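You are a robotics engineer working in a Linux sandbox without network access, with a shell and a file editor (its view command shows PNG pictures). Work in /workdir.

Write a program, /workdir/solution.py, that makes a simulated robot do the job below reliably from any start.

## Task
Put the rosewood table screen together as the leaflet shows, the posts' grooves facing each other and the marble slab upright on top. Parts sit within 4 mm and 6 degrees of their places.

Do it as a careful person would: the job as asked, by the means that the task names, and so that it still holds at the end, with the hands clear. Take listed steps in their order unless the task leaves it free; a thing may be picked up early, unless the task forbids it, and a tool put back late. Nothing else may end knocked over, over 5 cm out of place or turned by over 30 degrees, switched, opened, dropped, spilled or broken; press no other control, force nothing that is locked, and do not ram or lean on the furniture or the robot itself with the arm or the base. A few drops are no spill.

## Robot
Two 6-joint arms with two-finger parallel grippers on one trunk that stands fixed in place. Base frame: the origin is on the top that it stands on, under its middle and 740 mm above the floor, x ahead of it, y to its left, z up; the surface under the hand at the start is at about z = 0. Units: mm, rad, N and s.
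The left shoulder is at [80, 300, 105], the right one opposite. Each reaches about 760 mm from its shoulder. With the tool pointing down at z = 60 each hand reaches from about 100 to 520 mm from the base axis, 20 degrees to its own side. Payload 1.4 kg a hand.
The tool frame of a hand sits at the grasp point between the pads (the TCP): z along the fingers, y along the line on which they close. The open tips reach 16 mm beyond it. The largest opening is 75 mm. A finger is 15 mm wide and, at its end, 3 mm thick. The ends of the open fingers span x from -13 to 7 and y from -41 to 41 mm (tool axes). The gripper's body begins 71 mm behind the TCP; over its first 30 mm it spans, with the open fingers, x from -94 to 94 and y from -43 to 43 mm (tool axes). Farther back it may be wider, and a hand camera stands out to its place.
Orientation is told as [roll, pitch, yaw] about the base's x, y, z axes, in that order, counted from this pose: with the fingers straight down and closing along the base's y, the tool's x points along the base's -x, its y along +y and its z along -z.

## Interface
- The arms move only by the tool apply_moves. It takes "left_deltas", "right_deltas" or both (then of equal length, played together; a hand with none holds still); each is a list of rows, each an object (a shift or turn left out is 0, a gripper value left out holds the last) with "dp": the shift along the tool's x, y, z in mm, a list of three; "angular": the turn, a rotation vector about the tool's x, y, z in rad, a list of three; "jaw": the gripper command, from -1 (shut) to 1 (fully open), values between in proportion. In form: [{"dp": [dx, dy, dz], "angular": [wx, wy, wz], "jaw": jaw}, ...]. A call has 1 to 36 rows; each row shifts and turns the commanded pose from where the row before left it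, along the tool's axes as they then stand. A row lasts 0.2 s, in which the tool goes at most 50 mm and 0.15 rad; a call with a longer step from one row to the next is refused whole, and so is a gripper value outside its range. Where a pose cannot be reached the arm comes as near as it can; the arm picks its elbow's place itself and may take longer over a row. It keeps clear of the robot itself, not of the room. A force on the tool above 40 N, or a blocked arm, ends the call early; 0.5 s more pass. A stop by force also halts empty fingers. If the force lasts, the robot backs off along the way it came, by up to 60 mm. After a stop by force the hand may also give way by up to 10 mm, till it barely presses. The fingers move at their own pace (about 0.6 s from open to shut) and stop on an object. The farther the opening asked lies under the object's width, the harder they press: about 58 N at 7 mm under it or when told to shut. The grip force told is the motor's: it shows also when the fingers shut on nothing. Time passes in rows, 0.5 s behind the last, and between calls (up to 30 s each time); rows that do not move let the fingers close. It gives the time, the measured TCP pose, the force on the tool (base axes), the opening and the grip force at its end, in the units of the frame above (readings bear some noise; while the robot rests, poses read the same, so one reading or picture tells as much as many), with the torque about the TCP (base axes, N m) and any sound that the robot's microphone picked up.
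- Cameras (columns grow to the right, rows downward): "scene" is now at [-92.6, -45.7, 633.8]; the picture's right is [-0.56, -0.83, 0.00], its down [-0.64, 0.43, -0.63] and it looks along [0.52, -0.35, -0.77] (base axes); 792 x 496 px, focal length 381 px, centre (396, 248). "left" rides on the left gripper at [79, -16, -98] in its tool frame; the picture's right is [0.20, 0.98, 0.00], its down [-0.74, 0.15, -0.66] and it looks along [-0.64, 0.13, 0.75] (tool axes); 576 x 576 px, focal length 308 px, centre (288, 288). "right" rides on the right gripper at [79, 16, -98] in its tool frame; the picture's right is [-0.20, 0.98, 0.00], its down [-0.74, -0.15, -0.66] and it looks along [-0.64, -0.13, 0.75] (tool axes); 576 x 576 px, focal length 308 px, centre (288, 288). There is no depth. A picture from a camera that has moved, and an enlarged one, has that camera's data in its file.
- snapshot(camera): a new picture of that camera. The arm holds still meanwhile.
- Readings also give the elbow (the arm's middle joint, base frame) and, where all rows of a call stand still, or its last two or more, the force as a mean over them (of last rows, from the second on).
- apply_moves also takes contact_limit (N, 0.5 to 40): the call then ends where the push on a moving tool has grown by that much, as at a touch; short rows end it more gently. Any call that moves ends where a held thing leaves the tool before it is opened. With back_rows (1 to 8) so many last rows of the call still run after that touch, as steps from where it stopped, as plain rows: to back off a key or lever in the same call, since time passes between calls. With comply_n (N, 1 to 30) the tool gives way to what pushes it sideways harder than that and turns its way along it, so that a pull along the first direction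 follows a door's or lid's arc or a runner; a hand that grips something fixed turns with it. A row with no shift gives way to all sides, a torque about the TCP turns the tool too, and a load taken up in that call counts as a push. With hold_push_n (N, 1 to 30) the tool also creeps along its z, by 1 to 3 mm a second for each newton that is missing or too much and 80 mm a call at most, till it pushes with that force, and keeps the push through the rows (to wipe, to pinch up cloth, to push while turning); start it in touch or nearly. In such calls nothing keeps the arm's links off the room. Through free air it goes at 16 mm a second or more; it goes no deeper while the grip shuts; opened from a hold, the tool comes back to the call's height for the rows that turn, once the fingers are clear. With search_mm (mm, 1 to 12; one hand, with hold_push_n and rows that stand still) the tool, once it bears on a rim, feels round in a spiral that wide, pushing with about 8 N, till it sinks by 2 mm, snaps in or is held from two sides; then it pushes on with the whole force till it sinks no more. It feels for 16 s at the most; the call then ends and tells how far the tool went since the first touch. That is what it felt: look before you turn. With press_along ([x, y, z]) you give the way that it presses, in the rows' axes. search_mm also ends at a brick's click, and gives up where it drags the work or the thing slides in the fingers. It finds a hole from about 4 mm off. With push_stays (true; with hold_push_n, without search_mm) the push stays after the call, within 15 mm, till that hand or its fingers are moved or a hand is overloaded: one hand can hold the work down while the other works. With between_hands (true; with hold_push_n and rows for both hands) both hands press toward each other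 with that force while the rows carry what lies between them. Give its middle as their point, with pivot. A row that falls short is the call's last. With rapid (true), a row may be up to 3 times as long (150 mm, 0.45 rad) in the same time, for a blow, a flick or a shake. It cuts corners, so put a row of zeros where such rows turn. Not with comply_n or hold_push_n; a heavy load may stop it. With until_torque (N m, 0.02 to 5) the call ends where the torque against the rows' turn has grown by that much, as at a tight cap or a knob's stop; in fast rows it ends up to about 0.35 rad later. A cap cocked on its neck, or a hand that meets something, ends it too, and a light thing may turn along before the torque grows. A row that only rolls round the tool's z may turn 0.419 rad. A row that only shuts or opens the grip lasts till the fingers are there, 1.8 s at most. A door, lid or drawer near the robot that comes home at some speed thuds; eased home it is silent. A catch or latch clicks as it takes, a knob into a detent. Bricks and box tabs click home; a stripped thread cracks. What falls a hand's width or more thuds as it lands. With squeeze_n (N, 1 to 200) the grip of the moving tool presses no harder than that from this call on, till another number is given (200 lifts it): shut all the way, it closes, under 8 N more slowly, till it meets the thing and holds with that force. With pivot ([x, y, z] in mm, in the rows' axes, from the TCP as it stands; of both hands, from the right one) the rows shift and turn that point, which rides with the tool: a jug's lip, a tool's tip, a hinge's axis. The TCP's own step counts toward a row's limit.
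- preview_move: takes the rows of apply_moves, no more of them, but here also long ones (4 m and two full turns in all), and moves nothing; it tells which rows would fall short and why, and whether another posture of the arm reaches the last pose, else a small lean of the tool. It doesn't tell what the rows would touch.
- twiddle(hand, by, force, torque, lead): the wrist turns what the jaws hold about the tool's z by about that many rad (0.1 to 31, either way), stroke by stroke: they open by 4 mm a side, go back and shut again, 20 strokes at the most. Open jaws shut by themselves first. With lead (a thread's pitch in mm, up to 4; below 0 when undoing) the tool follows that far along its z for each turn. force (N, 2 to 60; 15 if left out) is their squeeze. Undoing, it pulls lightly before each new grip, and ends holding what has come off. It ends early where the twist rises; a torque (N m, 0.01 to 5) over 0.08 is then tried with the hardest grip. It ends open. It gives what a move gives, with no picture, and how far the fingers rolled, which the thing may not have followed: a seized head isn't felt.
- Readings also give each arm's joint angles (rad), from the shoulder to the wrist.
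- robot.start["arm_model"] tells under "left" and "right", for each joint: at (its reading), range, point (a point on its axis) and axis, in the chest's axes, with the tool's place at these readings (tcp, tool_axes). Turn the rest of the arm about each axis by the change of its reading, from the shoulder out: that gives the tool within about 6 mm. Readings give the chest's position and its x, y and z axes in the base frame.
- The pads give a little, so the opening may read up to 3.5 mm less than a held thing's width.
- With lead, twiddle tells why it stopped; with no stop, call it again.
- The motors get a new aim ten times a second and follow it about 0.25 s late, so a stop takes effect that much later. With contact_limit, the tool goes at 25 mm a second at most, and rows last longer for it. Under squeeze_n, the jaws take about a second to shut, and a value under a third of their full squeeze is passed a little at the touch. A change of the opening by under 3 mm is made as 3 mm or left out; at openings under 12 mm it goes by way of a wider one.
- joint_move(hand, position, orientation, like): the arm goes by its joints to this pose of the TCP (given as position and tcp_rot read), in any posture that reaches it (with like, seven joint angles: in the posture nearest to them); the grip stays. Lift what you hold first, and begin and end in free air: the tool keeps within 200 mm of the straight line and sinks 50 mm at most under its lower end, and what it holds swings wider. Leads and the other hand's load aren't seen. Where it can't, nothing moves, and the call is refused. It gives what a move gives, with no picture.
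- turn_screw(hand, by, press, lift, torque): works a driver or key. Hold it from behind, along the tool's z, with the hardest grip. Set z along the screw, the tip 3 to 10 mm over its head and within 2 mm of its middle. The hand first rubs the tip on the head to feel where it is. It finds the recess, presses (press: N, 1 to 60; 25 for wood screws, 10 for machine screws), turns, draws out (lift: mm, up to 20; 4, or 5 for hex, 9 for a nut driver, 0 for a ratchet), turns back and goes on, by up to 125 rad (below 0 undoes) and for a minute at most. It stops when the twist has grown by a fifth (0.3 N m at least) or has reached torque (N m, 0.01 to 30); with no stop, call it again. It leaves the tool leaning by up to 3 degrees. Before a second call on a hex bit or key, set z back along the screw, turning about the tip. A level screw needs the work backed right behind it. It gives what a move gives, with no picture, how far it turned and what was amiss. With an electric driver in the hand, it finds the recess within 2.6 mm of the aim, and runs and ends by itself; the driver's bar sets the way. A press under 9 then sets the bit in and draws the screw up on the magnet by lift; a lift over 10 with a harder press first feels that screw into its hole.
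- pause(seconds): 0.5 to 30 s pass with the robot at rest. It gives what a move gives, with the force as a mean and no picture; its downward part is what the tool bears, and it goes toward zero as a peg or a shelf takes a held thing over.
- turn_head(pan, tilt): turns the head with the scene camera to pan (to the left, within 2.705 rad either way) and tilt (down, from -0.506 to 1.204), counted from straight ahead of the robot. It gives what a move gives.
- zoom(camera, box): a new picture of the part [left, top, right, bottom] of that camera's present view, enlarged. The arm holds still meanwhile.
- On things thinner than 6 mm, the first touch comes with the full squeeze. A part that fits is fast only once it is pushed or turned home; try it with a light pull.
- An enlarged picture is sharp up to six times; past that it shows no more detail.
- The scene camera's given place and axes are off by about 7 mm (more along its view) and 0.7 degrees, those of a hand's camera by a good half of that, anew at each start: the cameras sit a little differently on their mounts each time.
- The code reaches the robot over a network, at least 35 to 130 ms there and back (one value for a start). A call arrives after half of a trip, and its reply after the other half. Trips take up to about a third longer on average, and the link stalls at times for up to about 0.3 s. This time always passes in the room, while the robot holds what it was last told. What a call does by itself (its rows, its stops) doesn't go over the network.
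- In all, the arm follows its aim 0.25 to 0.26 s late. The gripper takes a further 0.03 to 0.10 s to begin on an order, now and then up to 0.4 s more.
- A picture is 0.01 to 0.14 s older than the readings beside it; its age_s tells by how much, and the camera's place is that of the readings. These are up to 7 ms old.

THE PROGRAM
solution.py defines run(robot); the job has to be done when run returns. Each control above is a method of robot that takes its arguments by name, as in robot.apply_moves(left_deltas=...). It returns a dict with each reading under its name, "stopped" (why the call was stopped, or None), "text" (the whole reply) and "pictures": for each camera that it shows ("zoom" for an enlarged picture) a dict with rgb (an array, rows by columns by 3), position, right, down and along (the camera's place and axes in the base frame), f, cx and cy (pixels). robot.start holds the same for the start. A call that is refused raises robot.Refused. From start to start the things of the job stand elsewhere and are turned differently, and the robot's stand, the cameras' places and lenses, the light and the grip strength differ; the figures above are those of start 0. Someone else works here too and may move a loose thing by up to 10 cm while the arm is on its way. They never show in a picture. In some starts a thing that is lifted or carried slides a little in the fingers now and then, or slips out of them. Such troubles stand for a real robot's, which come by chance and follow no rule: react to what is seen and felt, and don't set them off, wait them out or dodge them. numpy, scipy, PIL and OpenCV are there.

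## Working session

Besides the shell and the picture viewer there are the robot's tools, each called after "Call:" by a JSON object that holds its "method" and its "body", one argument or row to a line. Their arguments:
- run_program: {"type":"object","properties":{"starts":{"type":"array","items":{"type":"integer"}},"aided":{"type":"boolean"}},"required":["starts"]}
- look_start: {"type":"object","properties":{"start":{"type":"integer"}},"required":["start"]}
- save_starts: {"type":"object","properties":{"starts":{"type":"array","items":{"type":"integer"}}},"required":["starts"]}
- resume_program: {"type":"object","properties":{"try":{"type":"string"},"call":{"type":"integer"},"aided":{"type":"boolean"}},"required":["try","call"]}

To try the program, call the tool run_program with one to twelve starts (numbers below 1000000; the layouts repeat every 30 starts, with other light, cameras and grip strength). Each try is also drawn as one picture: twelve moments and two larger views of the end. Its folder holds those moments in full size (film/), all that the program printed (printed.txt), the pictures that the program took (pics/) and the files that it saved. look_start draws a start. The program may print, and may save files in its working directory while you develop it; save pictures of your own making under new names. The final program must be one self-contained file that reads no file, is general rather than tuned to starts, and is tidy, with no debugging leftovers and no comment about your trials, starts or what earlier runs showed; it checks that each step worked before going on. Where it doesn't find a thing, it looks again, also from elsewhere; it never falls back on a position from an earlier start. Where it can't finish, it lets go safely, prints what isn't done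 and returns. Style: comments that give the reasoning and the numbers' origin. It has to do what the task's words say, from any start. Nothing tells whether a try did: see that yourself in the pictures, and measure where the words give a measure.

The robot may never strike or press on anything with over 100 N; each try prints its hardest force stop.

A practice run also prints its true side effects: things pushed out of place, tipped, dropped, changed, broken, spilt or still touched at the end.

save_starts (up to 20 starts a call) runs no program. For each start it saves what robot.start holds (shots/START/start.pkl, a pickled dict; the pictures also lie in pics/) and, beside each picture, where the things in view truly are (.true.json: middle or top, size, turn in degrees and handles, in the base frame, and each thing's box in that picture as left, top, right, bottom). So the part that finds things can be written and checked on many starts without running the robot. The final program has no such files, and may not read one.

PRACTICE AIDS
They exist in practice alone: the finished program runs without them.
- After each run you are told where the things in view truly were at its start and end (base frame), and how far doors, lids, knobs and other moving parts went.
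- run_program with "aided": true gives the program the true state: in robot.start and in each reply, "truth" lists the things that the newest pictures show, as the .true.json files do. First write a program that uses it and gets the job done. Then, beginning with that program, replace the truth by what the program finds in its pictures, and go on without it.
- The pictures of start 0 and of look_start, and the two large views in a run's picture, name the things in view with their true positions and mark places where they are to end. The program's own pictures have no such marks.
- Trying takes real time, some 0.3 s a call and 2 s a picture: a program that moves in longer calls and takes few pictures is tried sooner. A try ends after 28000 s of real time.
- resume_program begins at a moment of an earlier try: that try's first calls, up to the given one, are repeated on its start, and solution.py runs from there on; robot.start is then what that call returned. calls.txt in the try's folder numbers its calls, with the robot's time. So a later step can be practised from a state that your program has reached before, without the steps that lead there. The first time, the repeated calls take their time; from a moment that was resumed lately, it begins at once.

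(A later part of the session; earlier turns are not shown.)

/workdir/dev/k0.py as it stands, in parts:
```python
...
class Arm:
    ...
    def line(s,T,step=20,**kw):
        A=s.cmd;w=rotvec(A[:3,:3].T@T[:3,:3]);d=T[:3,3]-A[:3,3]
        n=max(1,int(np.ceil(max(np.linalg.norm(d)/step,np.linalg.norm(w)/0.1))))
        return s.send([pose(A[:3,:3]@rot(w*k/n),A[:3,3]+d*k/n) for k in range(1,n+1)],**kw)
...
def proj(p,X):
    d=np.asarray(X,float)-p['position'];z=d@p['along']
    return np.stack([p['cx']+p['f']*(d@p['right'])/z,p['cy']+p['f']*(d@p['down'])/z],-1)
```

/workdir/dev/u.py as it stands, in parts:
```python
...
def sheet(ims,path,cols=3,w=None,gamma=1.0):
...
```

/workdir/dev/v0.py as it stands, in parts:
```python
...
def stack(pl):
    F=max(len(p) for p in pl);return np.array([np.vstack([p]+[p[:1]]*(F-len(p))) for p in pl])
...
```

```bash
cd /workdir; cat dev/v0.py; cat dev/m0.py; cat dev/u.py; cat dev/c2.py
```

```text
from k0 import *
import cv2
from scipy.spatial import ConvexHull
def box(x0,x1,y0,y1,z0,z1): return np.array([[x,y,z] for x in(x0,x1) for y in(y0,y1) for z in(z0,z1)],float)
def prism(pts,axis,a,b): return np.array([np.insert(np.array(p,float),axis,c) for c in(a,b) for p in pts])
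def mir(v,axis): v=v.copy();v[:,axis]*=-1;return v
def planes(v):
    out=[]
    for e in ConvexHull(v).equations:
        if not any(np.abs(e-o).max()<1e-5 for o in out): out.append(e)
    return np.array(out)
def stack(pl):
    F=max(len(p) for p in pl);return np.array([np.vstack([p]+[p[:1]]*(F-len(p))) for p in pl])
def inside(PL,X): return ((np.einsum('sfk,nk->nsf',PL[...,:3],X)+PL[...,3]).max(2)<0).any(1)
def hits(PL,X,eye,far=1.0):
    """segment eye -> eye+far*(X-eye) meets a solid"""
    a=PL[...,:3]@eye+PL[...,3];b=((X-eye)@PL[...,:3].reshape(-1,3).T).reshape(len(X),*PL.shape[:2])
    b[np.abs(b)<1e-9]=1e-9;t=-a/b
    return (np.maximum(np.where(b<0,t,-9).max(2),0)<np.minimum(np.where(b>0,t,9).min(2),far)).any(1)
class Shape:
    def __init__(s,solids,holes=(),step=2.0):
        s.solids=list(solids);s.holes=list(holes);al=s.solids+s.holes;pl=[planes(v) for v in al]
        s.PL=stack(pl[:len(solids)]);HP=stack(pl[len(solids):]) if holes else None
        V=np.vstack(al);idx=[];off=0
        for v,p in zip(al,pl):
            on=np.abs(v@p[:,:3].T+p[:,3])<1e-5
            for i in range(len(v)):
                for j in range(i):
                    L=np.linalg.norm(v[i]-v[j])
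                    if (on[i]&on[j]).sum()>=2 and L>2.5:
                        n=max(1,int(round((L-1.5)/step)))
                        for t in (0.75+(np.arange(n)+.5)/n*(L-1.5))/L: idx.append((off+i,off+j,t))
            off+=len(v)
        idx=np.array(idx);s.i,s.j,s.t=idx[:,0].astype(int),idx[:,1].astype(int),idx[:,2]
        P,D=s.pts(V)
        a=np.cross(D,[0.31,0.57,0.76]);a/=np.linalg.norm(a,axis=1)[:,None];b=np.cross(D,a)
        fr=0;K=36
        for w in np.arange(K)*2*np.pi/K:
            X=P+0.1*(np.cos(w)*a+np.sin(w)*b);m=inside(s.PL,X)
            if holes: m&=~inside(HP,X)
            fr=fr+m/K
        k=(np.abs(fr-.5)>0.06)&(fr>0.05)&(fr<0.9)
        s.i,s.j,s.t,s.fr=s.i[k],s.j[k],s.t[k],fr[k];s.P,s.D=s.pts(V)
    def pts(s,V):
        A,B=V[s.i],V[s.j];D=B-A
        return A+D*s.t[:,None],D/np.linalg.norm(D,axis=1)[:,None]
    def visible(s,eye):
        v=s.P-eye;v/=np.linalg.norm(v,axis=1)[:,None]
        vis=~hits(s.PL,s.P-0.5*v,eye)
        n=np.cross(v,s.D);sn=np.linalg.norm(n,axis=1);n/=sn[:,None]+1e-9
        side=hits(s.PL,s.P+0.3*n,eye,3).astype(int)-hits(s.PL,s.P-0.3*n,eye,3)
        return vis&(sn>0.3),side
def campose(p):
    R=np.stack([p['right'],p['down'],p['along']],1);U,_,Vt=np.linalg.svd(R);return pose(U@Vt,p['position'])
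def pix(p,X): return np.stack([p['cx']-.5+p['f']*X[:,0]/X[:,2],p['cy']-.5+p['f']*X[:,1]/X[:,2]],1)
def app(T,X): return X@T[:3,:3].T+T[:3,3]
def twist(x): return pose(rot(x[3:6]),x[:3])
def feat(p):
    if 'F' not in p:
        I=p['rgb'].astype(np.float32);r,g,b=I[...,0],I[...,1],I[...,2]
        p['F']=cv2.GaussianBlur(np.dstack([(r+g+b)/3,1.2*(r-g),0.8*(g-b)]),(0,0),0.8)
    return p['F']
def measure(p,T,P,D,rng,sig):
    X=app(T,P);u=pix(p,X);d=pix(p,app(T,P+0.5*D))-pix(p,app(T,P-0.5*D));L=np.linalg.norm(d,axis=1);d/=L[:,None]
    n=np.stack([-d[:,1],d[:,0]],1);o=np.arange(-rng,rng+.01,0.5);G=0
    for a in np.linspace(-1,1,5):
        c=u+d*(a*np.minimum(L*0.9,5))[:,None]
        G=G+cv2.remap(feat(p),(c[:,0,None]+o*n[:,0,None]).astype(np.float32),(c[:,1,None]+o*n[:,1,None]).astype(np.float32),cv2.INTER_LINEAR,borderMode=cv2.BORDER_REPLICATE)/5
    g=np.linalg.norm(G[:,4:]-G[:,:-4],axis=2)/2;o=o[2:-2]
    pk=np.zeros_like(g,bool);pk[:,1:-1]=(g[:,1:-1]>g[:,2:])&(g[:,1:-1]>=g[:,:-2])
    k=np.clip((g*pk*np.exp(-.5*(o/sig)**2)).argmax(1),1,len(o)-2);r=np.arange(len(k))
    a,b,c=g[r,k-1],g[r,k],g[r,k+1];e=o[k]+0.25*np.clip((a-c)/(a-2*b+c-1e-6),-1,1)
    H,W=p['rgb'].shape[:2];ok=(u[:,0]>3)&(u[:,0]<W-4)&(u[:,1]>3)&(u[:,1]<H-4)&(X[:,2]>20)&pk[r,k]
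    return u+e[:,None]*n,n,ok*b*b/(b*b+9),e
def draw(p,sh,T,col=(0,255,0),im=None):
    im=(255*(p['rgb']/255.)**0.6).astype(np.uint8).copy() if im is None else im
    v,side=sh.visible(inv(T)[:3,3]);X=app(T,sh.P[v])
    for u in pix(p,X[X[:,2]>10]):
        if abs(u).max()<3000: cv2.circle(im,(int(u[0]*16),int(u[1]*16)),12,col,-1,cv2.LINE_AA,4)
    return im
def coarse(p,sh,T,rng):
    """best image shift and turn"""
    F=cv2.GaussianBlur(feat(p),(0,0),1.2);gx=cv2.Sobel(F,-1,1,0)/8;gy=cv2.Sobel(F,-1,0,1)/8;best=(0,T)
    v,_=sh.visible(inv(T)[:3,3]);P,D=sh.P[v],sh.D[v];c=app(T,P).mean(0);H,W=F.shape[:2]
    M=[np.pad(np.tanh(np.linalg.norm(gx*np.cos(a)+gy*np.sin(a),axis=2)/4),rng) for a in np.arange(12)*np.pi/12]
    for w in np.radians([-3,-1.5,0,1.5,3]):
      for sc in (0.96,0.98,1,1.02,1.04):
        A=pose(p=c*sc)@pose(rot(c/np.linalg.norm(c)*w))@pose(p=-c)@T
        u=pix(p,app(A,P));d=pix(p,app(A,P+D))-u;b=np.round((np.arctan2(d[:,1],d[:,0])+np.pi/2)/np.pi*12).astype(int)%12;S=0
        for (x,y),k in zip(np.round(u).astype(int),b):
            if 0<=x<W and 0<=y<H: S=S+M[k][y:y+2*rng+1,x:x+2*rng+1]
        y,x=np.unravel_index(np.argmax(S),S.shape)
        if S[y,x]>best[0]:
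            c2=c+np.array([x-rng,y-rng,0])*c[2]/p['f'];a=np.cross(c,c2)/np.linalg.norm(c)/np.linalg.norm(c2)
            best=(S[y,x],pose(rot(a))@A)
    return best[1]
from scipy.optimize import least_squares
def bundle(make,par,free,groups,sigs=(2,1,.6,.4,.3),prior=3.0,verbose=True):
    """groups: list of [T(cam<-obj), [pics]]"""
    par=dict(par);p0=dict(par)
    for sg in sigs:
        sh=Shape(*make(par));V=lambda q:np.vstack(sum(map(list,make(q)),[]))
        P0=sh.P;dP=[(sh.pts(V({**par,k:par[k]+.01}))[0]-P0)/.01 for k in free];n=len(free)
        Hs=np.zeros((n+6*len(groups),)*2);gs=np.zeros(len(Hs));obs=[]
        for gi,(T,pics) in enumerate(groups):
            v,side=sh.visible(inv(T)[:3,3]);v=np.where(v)[0]
            for p in pics:
                s=p['f']/np.median(app(T,P0[v])[:,2]);q,nn,w,e=measure(p,T,P0[v],sh.D[v],max(4,int(3*sg*s)),max(1,sg*s))
                k=w>0.05
                if k.sum()>5: obs.append((gi,p,v[k],q[k],nn[k],w[k]*np.where(side[v[k]]!=0,1,.6),s))
        x=np.zeros(len(Hs))
        for it in range(6):
            Hs[:]=0;gs[:]=0;al=[]
            for gi,p,v,q,nn,w,s in obs:
                T=groups[gi][0];P=P0[v]+sum((d[v]*a for d,a in zip(dP,x)),0);X=app(T,P);r=((pix(p,X)-q)*nn).sum(1)
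                gX=p['f']/X[:,2:]*np.c_[nn,-(nn*X[:,:2]).sum(1)/X[:,2]];gP=gX@T[:3,:3]
                J=np.zeros((len(v),len(Hs)));J[:,n+6*gi:n+6*gi+6]=np.c_[gP,np.cross(P,gP)]
                for k,d in enumerate(dP): J[:,k]=(gP*d[v]).sum(1)
                c=max(0.5,sg*s*0.6);ww=w/(1+(r/c)**2)**2/(0.3**2+(0.1*s)**2)
                Hs+=J.T@(J*ww[:,None]);gs+=J.T@(ww*r);al.append(np.abs(r)/s)
            for k,nm in enumerate(free): Hs[k,k]+=1/prior**2;gs[k]+=(par[nm]+x[k]-p0[nm])/prior**2
            dx=-np.linalg.solve(Hs+np.diag([0]*n+[.05,.05,.05,200,200,200]*len(groups)),gs);x[:n]+=dx[:n]
            for gi,g in enumerate(groups): g[0]=g[0]@twist(dx[n+6*gi:n+6*gi+6])
        for k,nm in enumerate(free): par[nm]+=x[k]
    if verbose:
        sd=np.sqrt(np.diag(np.linalg.inv(Hs+1e-6*np.eye(len(Hs)))))
        print('median res mm',np.median(np.concatenate(al)).round(3),' '.join(f'{k}={par[k]:.2f}({sd[i]:.2f})' for i,k in enumerate(free)))
    return par
from v0 import *
def stand(p):
    g=type('o',(),p);S=[];Hh=[]
    x0,x1=g.xi,g.xo
    f=[box(x0,x1,-g.yb,g.yb,g.zb,g.H)]
    e=prism([(g.yb,0),(g.y3,0),(g.y3,g.z3),(g.y2,g.z2),(g.yb,g.z1)],0,x0,x1);pad=box(x0,x1,g.yp,g.yb,0,g.zb)
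    f+=[e,mir(e,1),pad,mir(pad,1)]
    h=[box(g.c-g.mx,g.c+g.mx,-g.my,g.my,10,g.H),box(g.c2-g.bx,g.c2+g.bx,g.b0,g.b1,14,g.H)];h.append(mir(h[1],1))
    return f+[mir(a,0) for a in f]+[box(-x0,x0,-g.by,g.by,g.bz0,g.bz1)],h+[mir(a,0) for a in h]
STAND=dict(xi=64.,xo=92.,yb=48.,zb=4.,H=28.,y3=64.,z3=10.,y2=61.,z2=17.,z1=24.,yp=35.,c=78.,c2=78.,mx=6.5,my=6.5,bx=4.5,b0=18.,b1=37.,by=9.,bz0=15.,bz1=27.9)
def post(p):
    g=type('o',(),p)  # z up from the shoulder, groove toward +x
    ten=np.vstack([box(g.t0,g.t1,-g.ty,g.ty,-g.tl+g.ch,0),box(g.t0+g.cw,g.t1-g.cw,-g.ty+g.cw,g.ty-g.cw,-g.tl,-g.tl)[::2]])
    lip=box(g.gf,g.x1,g.gy,g.w,0,g.L)
    return [box(g.x0,g.gf,-g.w,g.w,0,g.L),lip,mir(lip,1),ten],[]
POST=dict(x0=-9.,x1=9.,gf=3.,gy=5.,w=10.,L=125.,t0=-6.,t1=6.,ty=6.,tl=18.,ch=2.,cw=1.5)
def rail(p):
    g=type('o',(),p)
    t=np.vstack([box(g.L,g.T,-g.ty,g.ty,g.tz0+g.ch,g.tz1),box(g.L,g.T-g.cw,-g.ty+g.cw,g.ty-g.cw,g.tz0,g.tz0)[::2]])
    return [box(-g.L,g.L,-g.w,g.w,0,g.H),t,mir(t,0)],[]
RAIL=dict(L=67.,T=73.5,w=9.,H=16.,ty=4.,tz0=0.5,tz1=15.5,ch=2.,cw=1.2)
def holder0(p):
    g=type('o',(),p)
    return [box(g.x0,g.x1,-g.w,g.w,0,g.H),box(g.sx-g.st,g.sx+g.st,-g.sw,g.sw,g.H,g.sH),box(g.sx-g.tt,g.sx+g.tt,-g.tw,g.tw,g.H,g.tH),
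      np.vstack([box(-g.pt,g.pt,-g.pw,g.pw,g.H,g.pH-g.pc),box(-g.pt+g.pd,g.pt-g.pd,-g.pw+g.pd,g.pw-g.pd,g.pH,g.pH)[::2]])],[]
H0=dict(x0=-72.,x1=64.,w=86.,H=21.,sx=46.,st=7.,sw=68.5,sH=171.,tt=4.,tw=73.5,tH=76.,pt=4.,pw=73.5,pH=44.,pc=3.,pd=1.5)
import cv2, numpy as np
def sheet(ims,path,cols=3,w=None,gamma=1.0):
    ims=[np.asarray(i) for i in ims]
    if w: ims=[cv2.resize(i,(w,int(i.shape[0]*w/i.shape[1])),interpolation=cv2.INTER_AREA) for i in ims]
    H=max(i.shape[0] for i in ims);W=max(i.shape[1] for i in ims);rows=(len(ims)+cols-1)//cols
    o=np.zeros((H*rows,W*cols,3),np.uint8)
    for k,i in enumerate(ims): o[k//cols*H:k//cols*H+i.shape[0],k%cols*W:k%cols*W+i.shape[1]]=i
    if gamma!=1: o=(255*(o/255.)**gamma).astype(np.uint8)
    cv2.imwrite(path,o[...,::-1])
from m0 import *
np.set_printoptions(precision=2,suppress=True,linewidth=160)
D=pickle.load(open('sweep8.pkl','rb'));W=pose(Rz(np.radians(74)),[273,-202,0]);h='right'
def frames(q):
    A=Rz(q[0]);p1=BASE[h]+A@[20,0,105];p2=p1+A@Ry(q[1])@[0,0,264];p3=p2+A@Ry(q[1]+q[2]-np.pi/2)@[245,0,60]
    B=A@Ry(q[1]+q[2]+q[3]-np.pi);p4=p3+B@[0,0,-74];R=B@Rx(q[4])@Rz(q[5])@R0
    return [BASE[h],p1,p2,p3,p4,p4],[np.array([0,0,1.]),A[:,1],A[:,1],A[:,1],B[:,0],-R[:,2]],R
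def grav(q):
    P,Ax,R=frames(q);ms=[(1.4,(P[1]+P[2])/2,1),(1.0,(P[2]+P[3])/2,2),(0.45,P[4],3),(0.4,P[4]+R@[0,0,30],4),(0.6,P[4]+R@[5,0,85],5)]
    return np.array([sum(np.cross(c-P[j],[0,0,-9.81*m])@Ax[j] for m,c,l in ms if l>=j)/1000 for j in range(6)])
M0=np.mean([inv(d['T'])@d['cam'] for d in D],0);U,_,V=np.linalg.svd(M0[:3,:3]);M0[:3,:3]=U@V
for d in D: d['T']=d['cam']@inv(M0);d['q']=ik(h,d['T']);d['qc']=ik(h,d['cmd']);d['g']=grav(d['q']);d['M']=inv(d['T'])@d['cam']
print(D[0]['M'],D[5]['M']);print(np.array([d['g'] for d in D]).std(0),np.array([d['g'] for d in D]).mean(0))
def res(x,mode):
    r=[]
    for d in D:
        q=d['q']+x[12:18]
        if 'g' in mode: q=q+x[18:24]*d['g']
        if 'b' in mode: q=q+x[24:30]*np.tanh(d['g']/0.03)
        if 'l' in mode: q=q+x[30:36]*np.tanh((d['qc']-d['q'])/0.003)
        if 's' in mode: q=q+x[36:42]*(d['q']-D[0]['q'])
        E=inv(fk(h,q)@D[0]['M']@twist(x[:6])@d['obs'])@W@twist(x[6:12])
        r.append(np.r_[E[:3,3],rotvec(E[:3,:3])*150])
    return np.r_[np.concatenate(r),x[:3]/4,x[3:6]/.007,x[6:9]/[.3,.3,.01],x[9:12]/[.0001,.0001,.005],x[12:]/.05]
for mode in ('g','gb','gbl'):
    s=least_squares(res,np.zeros(42),args=(mode,),x_scale='jac',loss='soft_l1');r=s.fun[:6*len(D)].reshape(-1,6);x=s.x
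    print(mode,'rms',np.sqrt((r**2).mean(0)),'med',np.median(abs(r),0));print('  mount',x[:3],np.degrees(x[3:6]),'off',np.degrees(x[12:18]));print('  ',np.degrees(x[18:]).reshape(4,6).round(2).tolist())
```

View /workdir/start0/pics/000_scene.png

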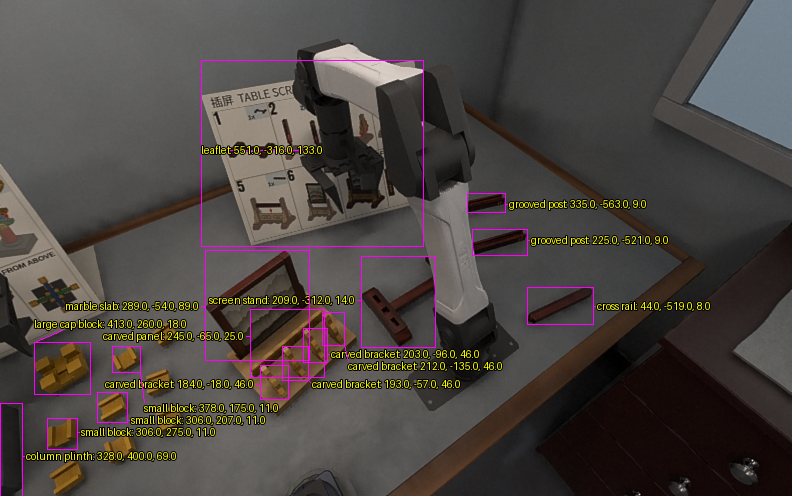

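```bash
cd /workdir; ls shots/0 shots/0/pics; cat shots/0/pics/000_scene.true.json | head -c 5000; echo; python -c "
import pickle
s=pickle.load(open('shots/0/start.pkl','rb'));print(s.keys())"; cd dev; python c2.py
```

```text
shots/0:
pics
start.pkl

shots/0/pics:
000_left.json
000_left.png
000_left.true.json
000_right.json
000_right.png
000_right.true.json
000_scene.json
000_scene.png
000_scene.true.json
{"time_s": 0.0, "things": [{"name": "screen stand", "centre": [209.0, -312.0, 14.0], "size": [184.0, 128.0, 28.0], "yaw": 92.0, "tilt": 0, "foot_top_z": [0.0, 28.0], "box": [361, 256, 435, 347]}, {"name": "grooved post", "centre": [225.0, -521.0, 9.0], "size": [18.0, 20.0, 143.0], "yaw": 76.0, "tilt": 90, "foot_top_z": [0.0, 18.0], "box": [472, 229, 527, 255]}, {"name": "grooved post", "centre": [335.0, -563.0, 9.0], "size": [18.0, 20.0, 143.0], "yaw": 73.0, "tilt": 90, "foot_top_z": [0.0, 18.0], "box": [467, 193, 505, 212]}, {"name": "carved bracket", "centre": [184.0, -18.0, 46.0], "size": [36.0, 8.0, 77.0], "yaw": -166.0, "tilt": 0, "foot_top_z": [7.0, 84.0], "box": [260, 365, 288, 399]}, {"name": "carved bracket", "centre": [193.0, -57.0, 46.0], "size": [36.0, 8.0, 77.0], "yaw": -166.0, "tilt": 0, "foot_top_z": [7.0, 84.0], "box": [282, 346, 308, 380]}, {"name": "carved bracket", "centre": [203.0, -96.0, 46.0], "size": [36.0, 8.0, 77.0], "yaw": -166.0, "tilt": 0, "foot_top_z": [7.0, 84.0], "box": [303, 328, 327, 362]}, {"name": "carved bracket", "centre": [212.0, -135.0, 46.0], "size": [36.0, 8.0, 77.0], "yaw": -166.0, "tilt": 0, "foot_top_z": [7.0, 84.0], "box": [322, 312, 344, 345]}, {"name": "carved panel", "centre": [245.0, -65.0, 25.0], "size": [147.0, 8.0, 38.0], "yaw": -76.0, "tilt": 0, "foot_top_z": [6.0, 44.0], "box": [250, 309, 324, 377]}, {"name": "cross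 rail", "centre": [44.0, -519.0, 8.0], "size": [147.0, 18.0, 16.0], "yaw": -98.0, "tilt": 0, "foot_top_z": [0.0, 16.0], "box": [527, 287, 593, 324]}, {"name": "marble slab", "centre": [289.0, -54.0, 89.0], "size": [147.0, 14.0, 165.0], "yaw": -76.0, "tilt": 0, "foot_top_z": [6.0, 171.0], "box": [205, 250, 309, 360]}, {"name": "large cap block", "centre": [413.0, 260.0, 18.0], "size": [56.0, 56.0, 35.0], "yaw": -82.0, "tilt": 0, "foot_top_z": [0.0, 35.0], "box": [34, 342, 90, 394]}, {"name": "small block", "centre": [306.0, 275.0, 11.0], "size": [30.0, 30.0, 21.0], "yaw": -6.0, "tilt": 0, "foot_top_z": [0.0, 21.0], "box": [47, 418, 77, 449]}, {"name": "column plinth", "centre": [328.0, 400.0, 69.0], "size": [130.0, 130.0, 137.0], "yaw": -90.0, "tilt": 0, "foot_top_z": [0.0, 137.0], "box": [0, 403, 22, 496]}, {"name": "leaflet", "centre": [551.0, -316.0, 133.0], "size": [420.0, 193.0, 265.0], "yaw": -104.0, "tilt": 0, "foot_top_z": [0.0, 265.0], "box": [201, 60, 423, 246]}, {"name": "small block", "centre": [378.0, 175.0, 11.0], "size": [30.0, 30.0, 21.0], "yaw": 10.0, "tilt": 0, "foot_top_z": [0.0, 21.0], "box": [112, 346, 140, 372]}, {"name": "small block", "centre": [306.0, 207.0, 11.0], "size": [30.0, 30.0, 21.0], "yaw": -87.0, "tilt": 0, "foot_top_z": [0.0, 21.0], "box": [97, 392, 127, 422]}]}
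dict_keys(['stopped', 'text', 't', 'left_position', 'left_tcp_rot', 'left_ft_force', 'left_wrist_torque', 'left_gripper_width', 'left_gripper_force', 'left_joint angles', 'left_elbow', 'right_position', 'right_tcp_rot', 'right_ft_force', 'right_wrist_torque', 'right_gripper_width', 'right_gripper_force', 'right_joint angles', 'right_elbow', 'chest position', 'chest axes', 'head pan, tilt', 'pictures', 'arm_model'])
[[ -0.2   -0.74  -0.64  78.54]
 [  0.98  -0.15  -0.13  16.17]
 [  0.    -0.66   0.75 -98.33]
 [  0.     0.     0.     1.  ]] [[ -0.2   -0.74  -0.64  78.54]
 [  0.98  -0.15  -0.13  16.17]
 [  0.    -0.66   0.75 -98.33]
 [  0.     0.     0.     1.  ]]
[0.   1.58 0.24 0.23 0.16 0.01] [ 0.    3.27  4.7  -0.05  0.02 -0.  ]
g rms [0.73 0.64 0.41 0.51 0.38 0.4 ] med [0.42 0.33 0.2  0.33 0.29 0.31]
  mount [ 0.44  1.53 -6.31] [-0.27 -0.14 -0.12] off [-0.42  0.37 -1.2   1.06 -0.16 -0.67]
   [[0.0, -0.01, 0.14, 0.78, -0.17, 0.3], [0.0, 0.0, 0.0, 0.0, 0.0, 0.0], [0.0, 0.0, 0.0, 0.0, 0.0, 0.0], [0.0, 0.0, 0.0, 0.0, 0.0, 0.0]]
gb rms [0.68 0.52 0.4  0.41 0.4  0.38] med [0.38 0.34 0.21 0.34 0.3  0.28]
  mount [ 0.4   1.36 -6.16] [-0.29 -0.13 -0.1 ] off [-0.4   0.08 -0.63  1.11 -0.19 -0.73]
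   [[-0.0, -0.02, 0.14, 0.58, -0.23, 0.01], [-0.0, 0.37, -0.63, 0.06, 0.04, 0.16], [0.0, 0.0, 0.0, 0.0, 0.0, 0.0], [0.0, 0.0, 0.0, 0.0, 0.0, 0.0]]
gbl rms [0.65 0.5  0.38 0.39 0.4  0.36] med [0.38 0.32 0.27 0.3  0.27 0.28]
  mount [ 0.34  1.1  -5.94] [-0.31 -0.12 -0.11] off [-0.37  0.17 -0.8   1.19 -0.21 -0.34]
   [[0.0, -0.01, 0.21, 0.59, -0.2, 0.01], [0.0, 0.37, -0.8, 0.04, 0.05, 0.18], [-0.0, 0.1, -0.09, 0.0, 0.02, 0.43], [0.0, 0.0, 0.0, 0.0, 0.0, 0.0]]
```

```bash
cd /workdir/dev; cat > lay.py <<'E'
import json,glob,numpy as np
def layout(s):
    out=[]
    for c in ('scene','right','left'):
        for t in json.load(open(f'/workdir/shots/{s}/pics/000_{c}.true.json'))['things']:
            if not any(o['name']==t['name'] and o['centre']==t['centre'] for o in out): out.append(t)
    return out
if __name__=='__main__':
    for s in range(30):
        L=layout(s);f=lambda n:' '.join('(%d,%d,%d)'%(t['centre'][0],t['centre'][1],t['yaw']) for t in L if t['name']==n)
        print(s,'S',f('screen stand'),'P',f('grooved post'),'R',f('cross rail'),'H',f('carved panel'),'L',f('leaflet'),'C',f('column plinth'))
    print(sorted({t['name'] for s in range(30) for t in layout(s)}))
E
python lay.py; python - <<'E'
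import sys;sys.path.insert(0,'/workdir/dev')
from u import *
ims=[cv2.imread(f'/workdir/shots/{s}/pics/000_scene.png')[...,::-1] for s in range(30)]
sheet(ims,'/tmp/a.png',cols=5,w=400)
E
```

```text
0 S (209,-312,92) P (225,-521,76) (335,-563,73) R (44,-519,-98) H (245,-65,-76) L (551,-316,-104) C (328,400,-90)
1 S (229,-199,-82) P (340,-385,86) (280,-416,79) R (120,-441,80) H (218,48,-56) L (548,-311,-109) C 
2 S (247,-188,-143) P (194,-400,89) (252,-411,99) R (347,-389,-125) H (182,43,-96) L (511,-197,-89) C 
3 S (277,34,-122) P (159,-185,122) (256,-196,91) R (348,-186,62) H (323,266,-81) L (545,31,-82) C 
4 S (254,-291,137) P (141,-495,68) (324,-572,81) R (407,-563,-81) H (333,-48,-76) L (542,-257,-88) C (328,400,-90)
5 S (304,-107,171) P (335,-412,91) (200,-392,59) R (346,-259,-137) H (379,93,-83) L  C 
6 S (257,-329,-94) P (117,-469,63) (192,-515,86) R (539,-577,39) H (365,-90,-98) L (571,-257,-90) C (328,400,-90)
7 S (276,-239,75) P (172,-434,95) (274,-437,78) R (376,-465,63) H (209,12,-73) L  C 
8 S (273,-202,74) P (174,-445,62) (390,-440,94) R (116,-108,-68) H (355,44,-88) L (532,-305,-89) C 
9 S (201,-191,83) P (162,-377,84) (252,-406,81) R (394,-279,136) H (291,30,-108) L  C 
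10 S (274,-70,-143) P (154,-277,82) (254,-309,113) R (15,-136,9) H (259,182,-118) L (543,-117,-84) C 
11 S (231,22,23) P (154,-172,107) (229,-203,95) R (322,-226,-113) H (314,251,-77) L (507,-96,-99) C 
12 S (270,-301,-59) P (91,-466,80) (322,-556,85) R (415,-354,-98) H (206,-55,-92) L  C (328,400,-90)
13 S (317,-216,180) P (169,-403,62) (257,-445,100) R (408,-417,-69) H (224,-11,-118) L  C 
14 S (203,-232,-90) P (183,-470,58) (319,-338,101) R (314,-165,95) H (223,56,-71) L  C 
15 S (98,-145,-15) P (172,-324,92) (299,-407,72) R (300,-141,-69) H (164,58,-75) L (538,-214,-92) C 
16 S (229,-207,-101) P (178,-415,63) (284,-418,114) R (391,-548,-119) H (334,48,-57) L  C 
17 S (252,-267,-5) P (209,-461,70) (288,-456,91) R (444,-474,-22) H (169,-53,-66) L (504,-139,-95) C 
18 S (264,-325,-8) P (335,-556,95) (263,-510,85) R (210,-508,96) H (186,-68,-101) L (542,-345,-73) C (328,400,-90)
19 S (228,-339,-103) P (220,-556,84) (280,-549,91) R (323,-578,-90) H (284,-74,-104) L  C (328,400,-90)
20 S (357,-204,91) P (162,-416,76) (250,-424,67) R (414,-426,-99) H (345,23,-101) L  C 
21 S (215,-174,-116) P (148,-417,81) (213,-396,86) R (388,-161,84) H (264,63,-122) L (539,-264,-84) C 
22 S (273,-291,169) P (197,-535,91) (347,-566,104) R (11,-490,98) H (252,-73,-90) L  C (328,400,-90)
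23 S (286,-218,25) P (160,-456,105) R (455,-483,-50) H (352,11,-119) L  C 
24 S (243,-223,-96) P (140,-411,103) (258,-441,104) R (379,-343,91) H (312,19,-72) L  C 
25 S (185,-125,8) P (293,-397,103) (214,-405,87) R (262,-261,4) H (267,104,-75) L (472,-251,-96) C 
26 S (186,-96,-163) P (161,-315,67) (301,-298,97) R (353,-109,-76) H (233,142,-106) L (538,-167,-91) C 
27 S (281,94,-144) P (77,142,41) (86,-35,33) R (167,-97,-106) H (345,394,-113) L (499,-37,-131) C 
28 S (367,-204,-67) P (141,-373,85) (226,-451,68) R (355,-430,94) H (233,25,-74) L  C 
29 S (308,-342,-162) P (142,-475,113) (239,-540,92) R (377,-576,-60) H (232,-76,-90) L (587,-289,-93) C (328,400,-90)
['carved bracket', 'carved panel', 'column plinth', 'cross rail', 'grooved post', 'large cap block', 'leaflet', 'marble slab', 'screen stand', 'slotted holder', 'small block']
```

View /tmp/a.png

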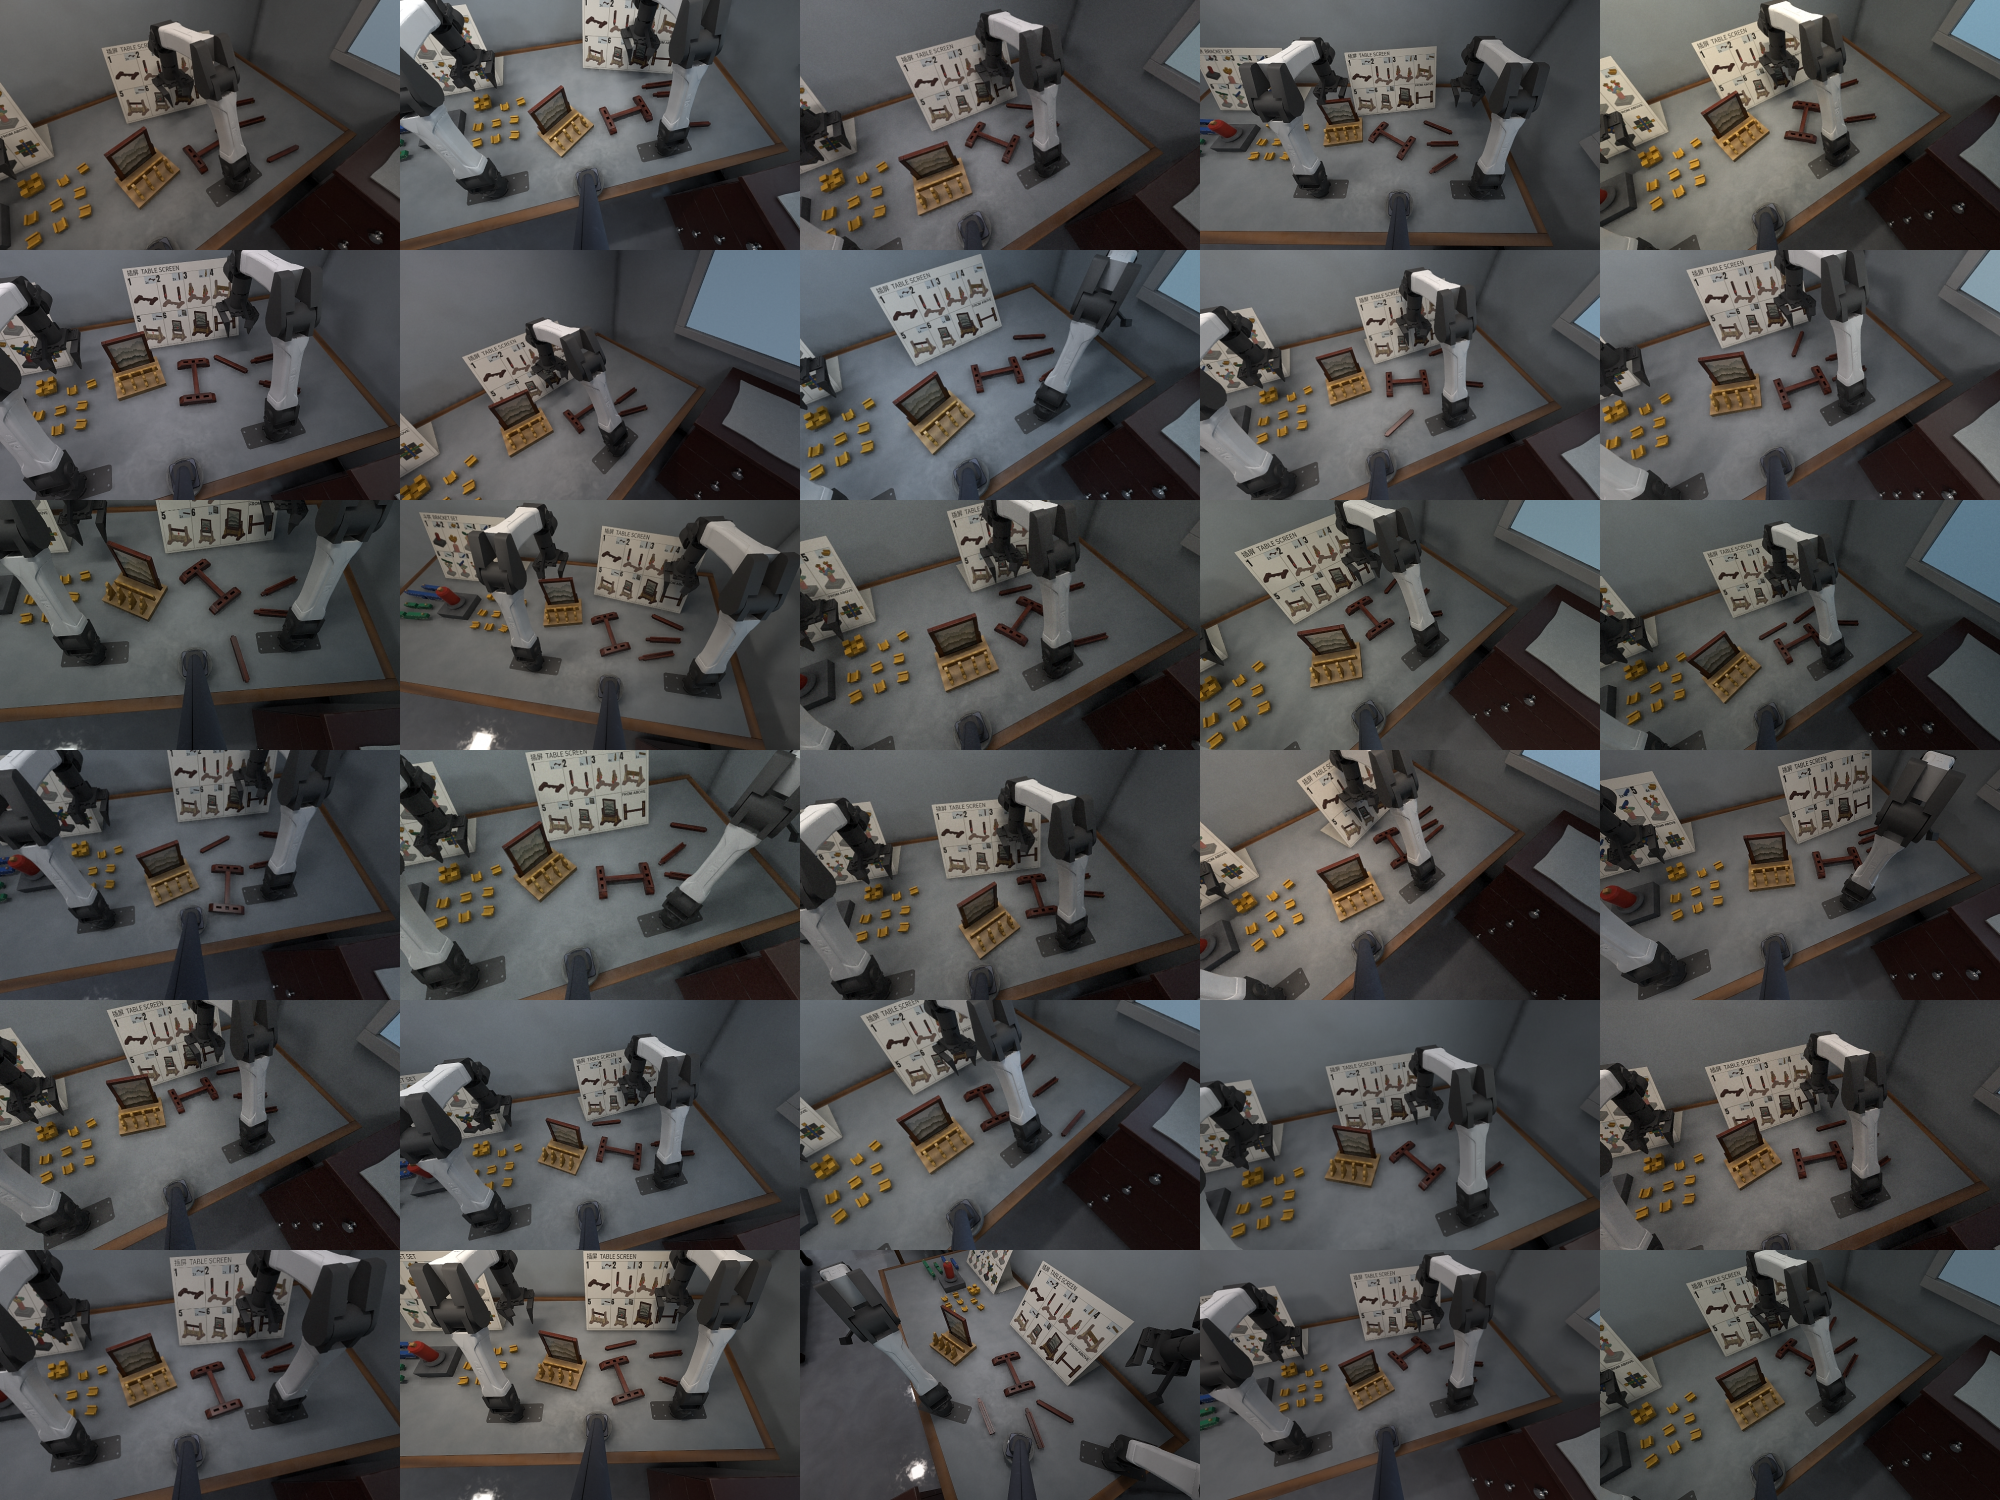

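```bash
cd /workdir/dev; cat > t1.py <<'E'
from v0 import *;from u import *;from lay import *
ims=[]
for s in (6,27,19,3,7,16):
    p=pickle.load(open(f'/workdir/shots/{s}/start.pkl','rb'))['pictures']['scene']
    X,Y=np.meshgrid(np.arange(900,-300,-2.),np.arange(600,-900,-2.),indexing='ij')
    u=proj(p,np.stack([X,Y,0*X],-1)).astype(np.float32)
    im=cv2.remap(p['rgb'],u[...,0],u[...,1],cv2.INTER_LINEAR);im=(255*(im/255.)**.6).astype(np.uint8)
    for x in range(-200,900,200): cv2.line(im,(0,(900-x)//2),(750,(900-x)//2),(0,255,255),1);cv2.putText(im,str(x),(0,(900-x)//2),0,.4,(255,255,0))
    for y in range(-800,600,200): cv2.line(im,((600-y)//2,0),((600-y)//2,600),(0,255,255),1);cv2.putText(im,str(y),((600-y)//2,590),0,.4,(255,255,0))
    ims.append(im)
sheet(ims,'/tmp/a.png',cols=3,w=640)
for s in range(30):
    for t in layout(s):
        if t['name']=='slotted holder': print(s,t)
E
python t1.py
```

```text
3 {'name': 'slotted holder', 'centre': [319.0, 266.0, 11.0], 'size': [172.0, 136.0, 21.0], 'yaw': -81.0, 'tilt': 0, 'foot_top_z': [0.0, 21.0], 'box': [244, 233, 323, 293]}
10 {'name': 'slotted holder', 'centre': [256.0, 184.0, 11.0], 'size': [172.0, 136.0, 21.0], 'yaw': -118.0, 'tilt': 0, 'foot_top_z': [0.0, 21.0], 'box': [201, 142, 333, 242]}
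11 {'name': 'slotted holder', 'centre': [310.0, 250.0, 11.0], 'size': [172.0, 136.0, 21.0], 'yaw': -77.0, 'tilt': 0, 'foot_top_z': [0.0, 21.0], 'box': [283, 195, 362, 253]}
26 {'name': 'slotted holder', 'centre': [230.0, 143.0, 11.0], 'size': [172.0, 136.0, 21.0], 'yaw': -106.0, 'tilt': 0, 'foot_top_z': [0.0, 21.0], 'box': [266, 204, 370, 281]}
27 {'name': 'slotted holder', 'centre': [341.0, 396.0, 11.0], 'size': [172.0, 136.0, 21.0], 'yaw': -113.0, 'tilt': 0, 'foot_top_z': [0.0, 21.0], 'box': [256, 159, 350, 232]}
```

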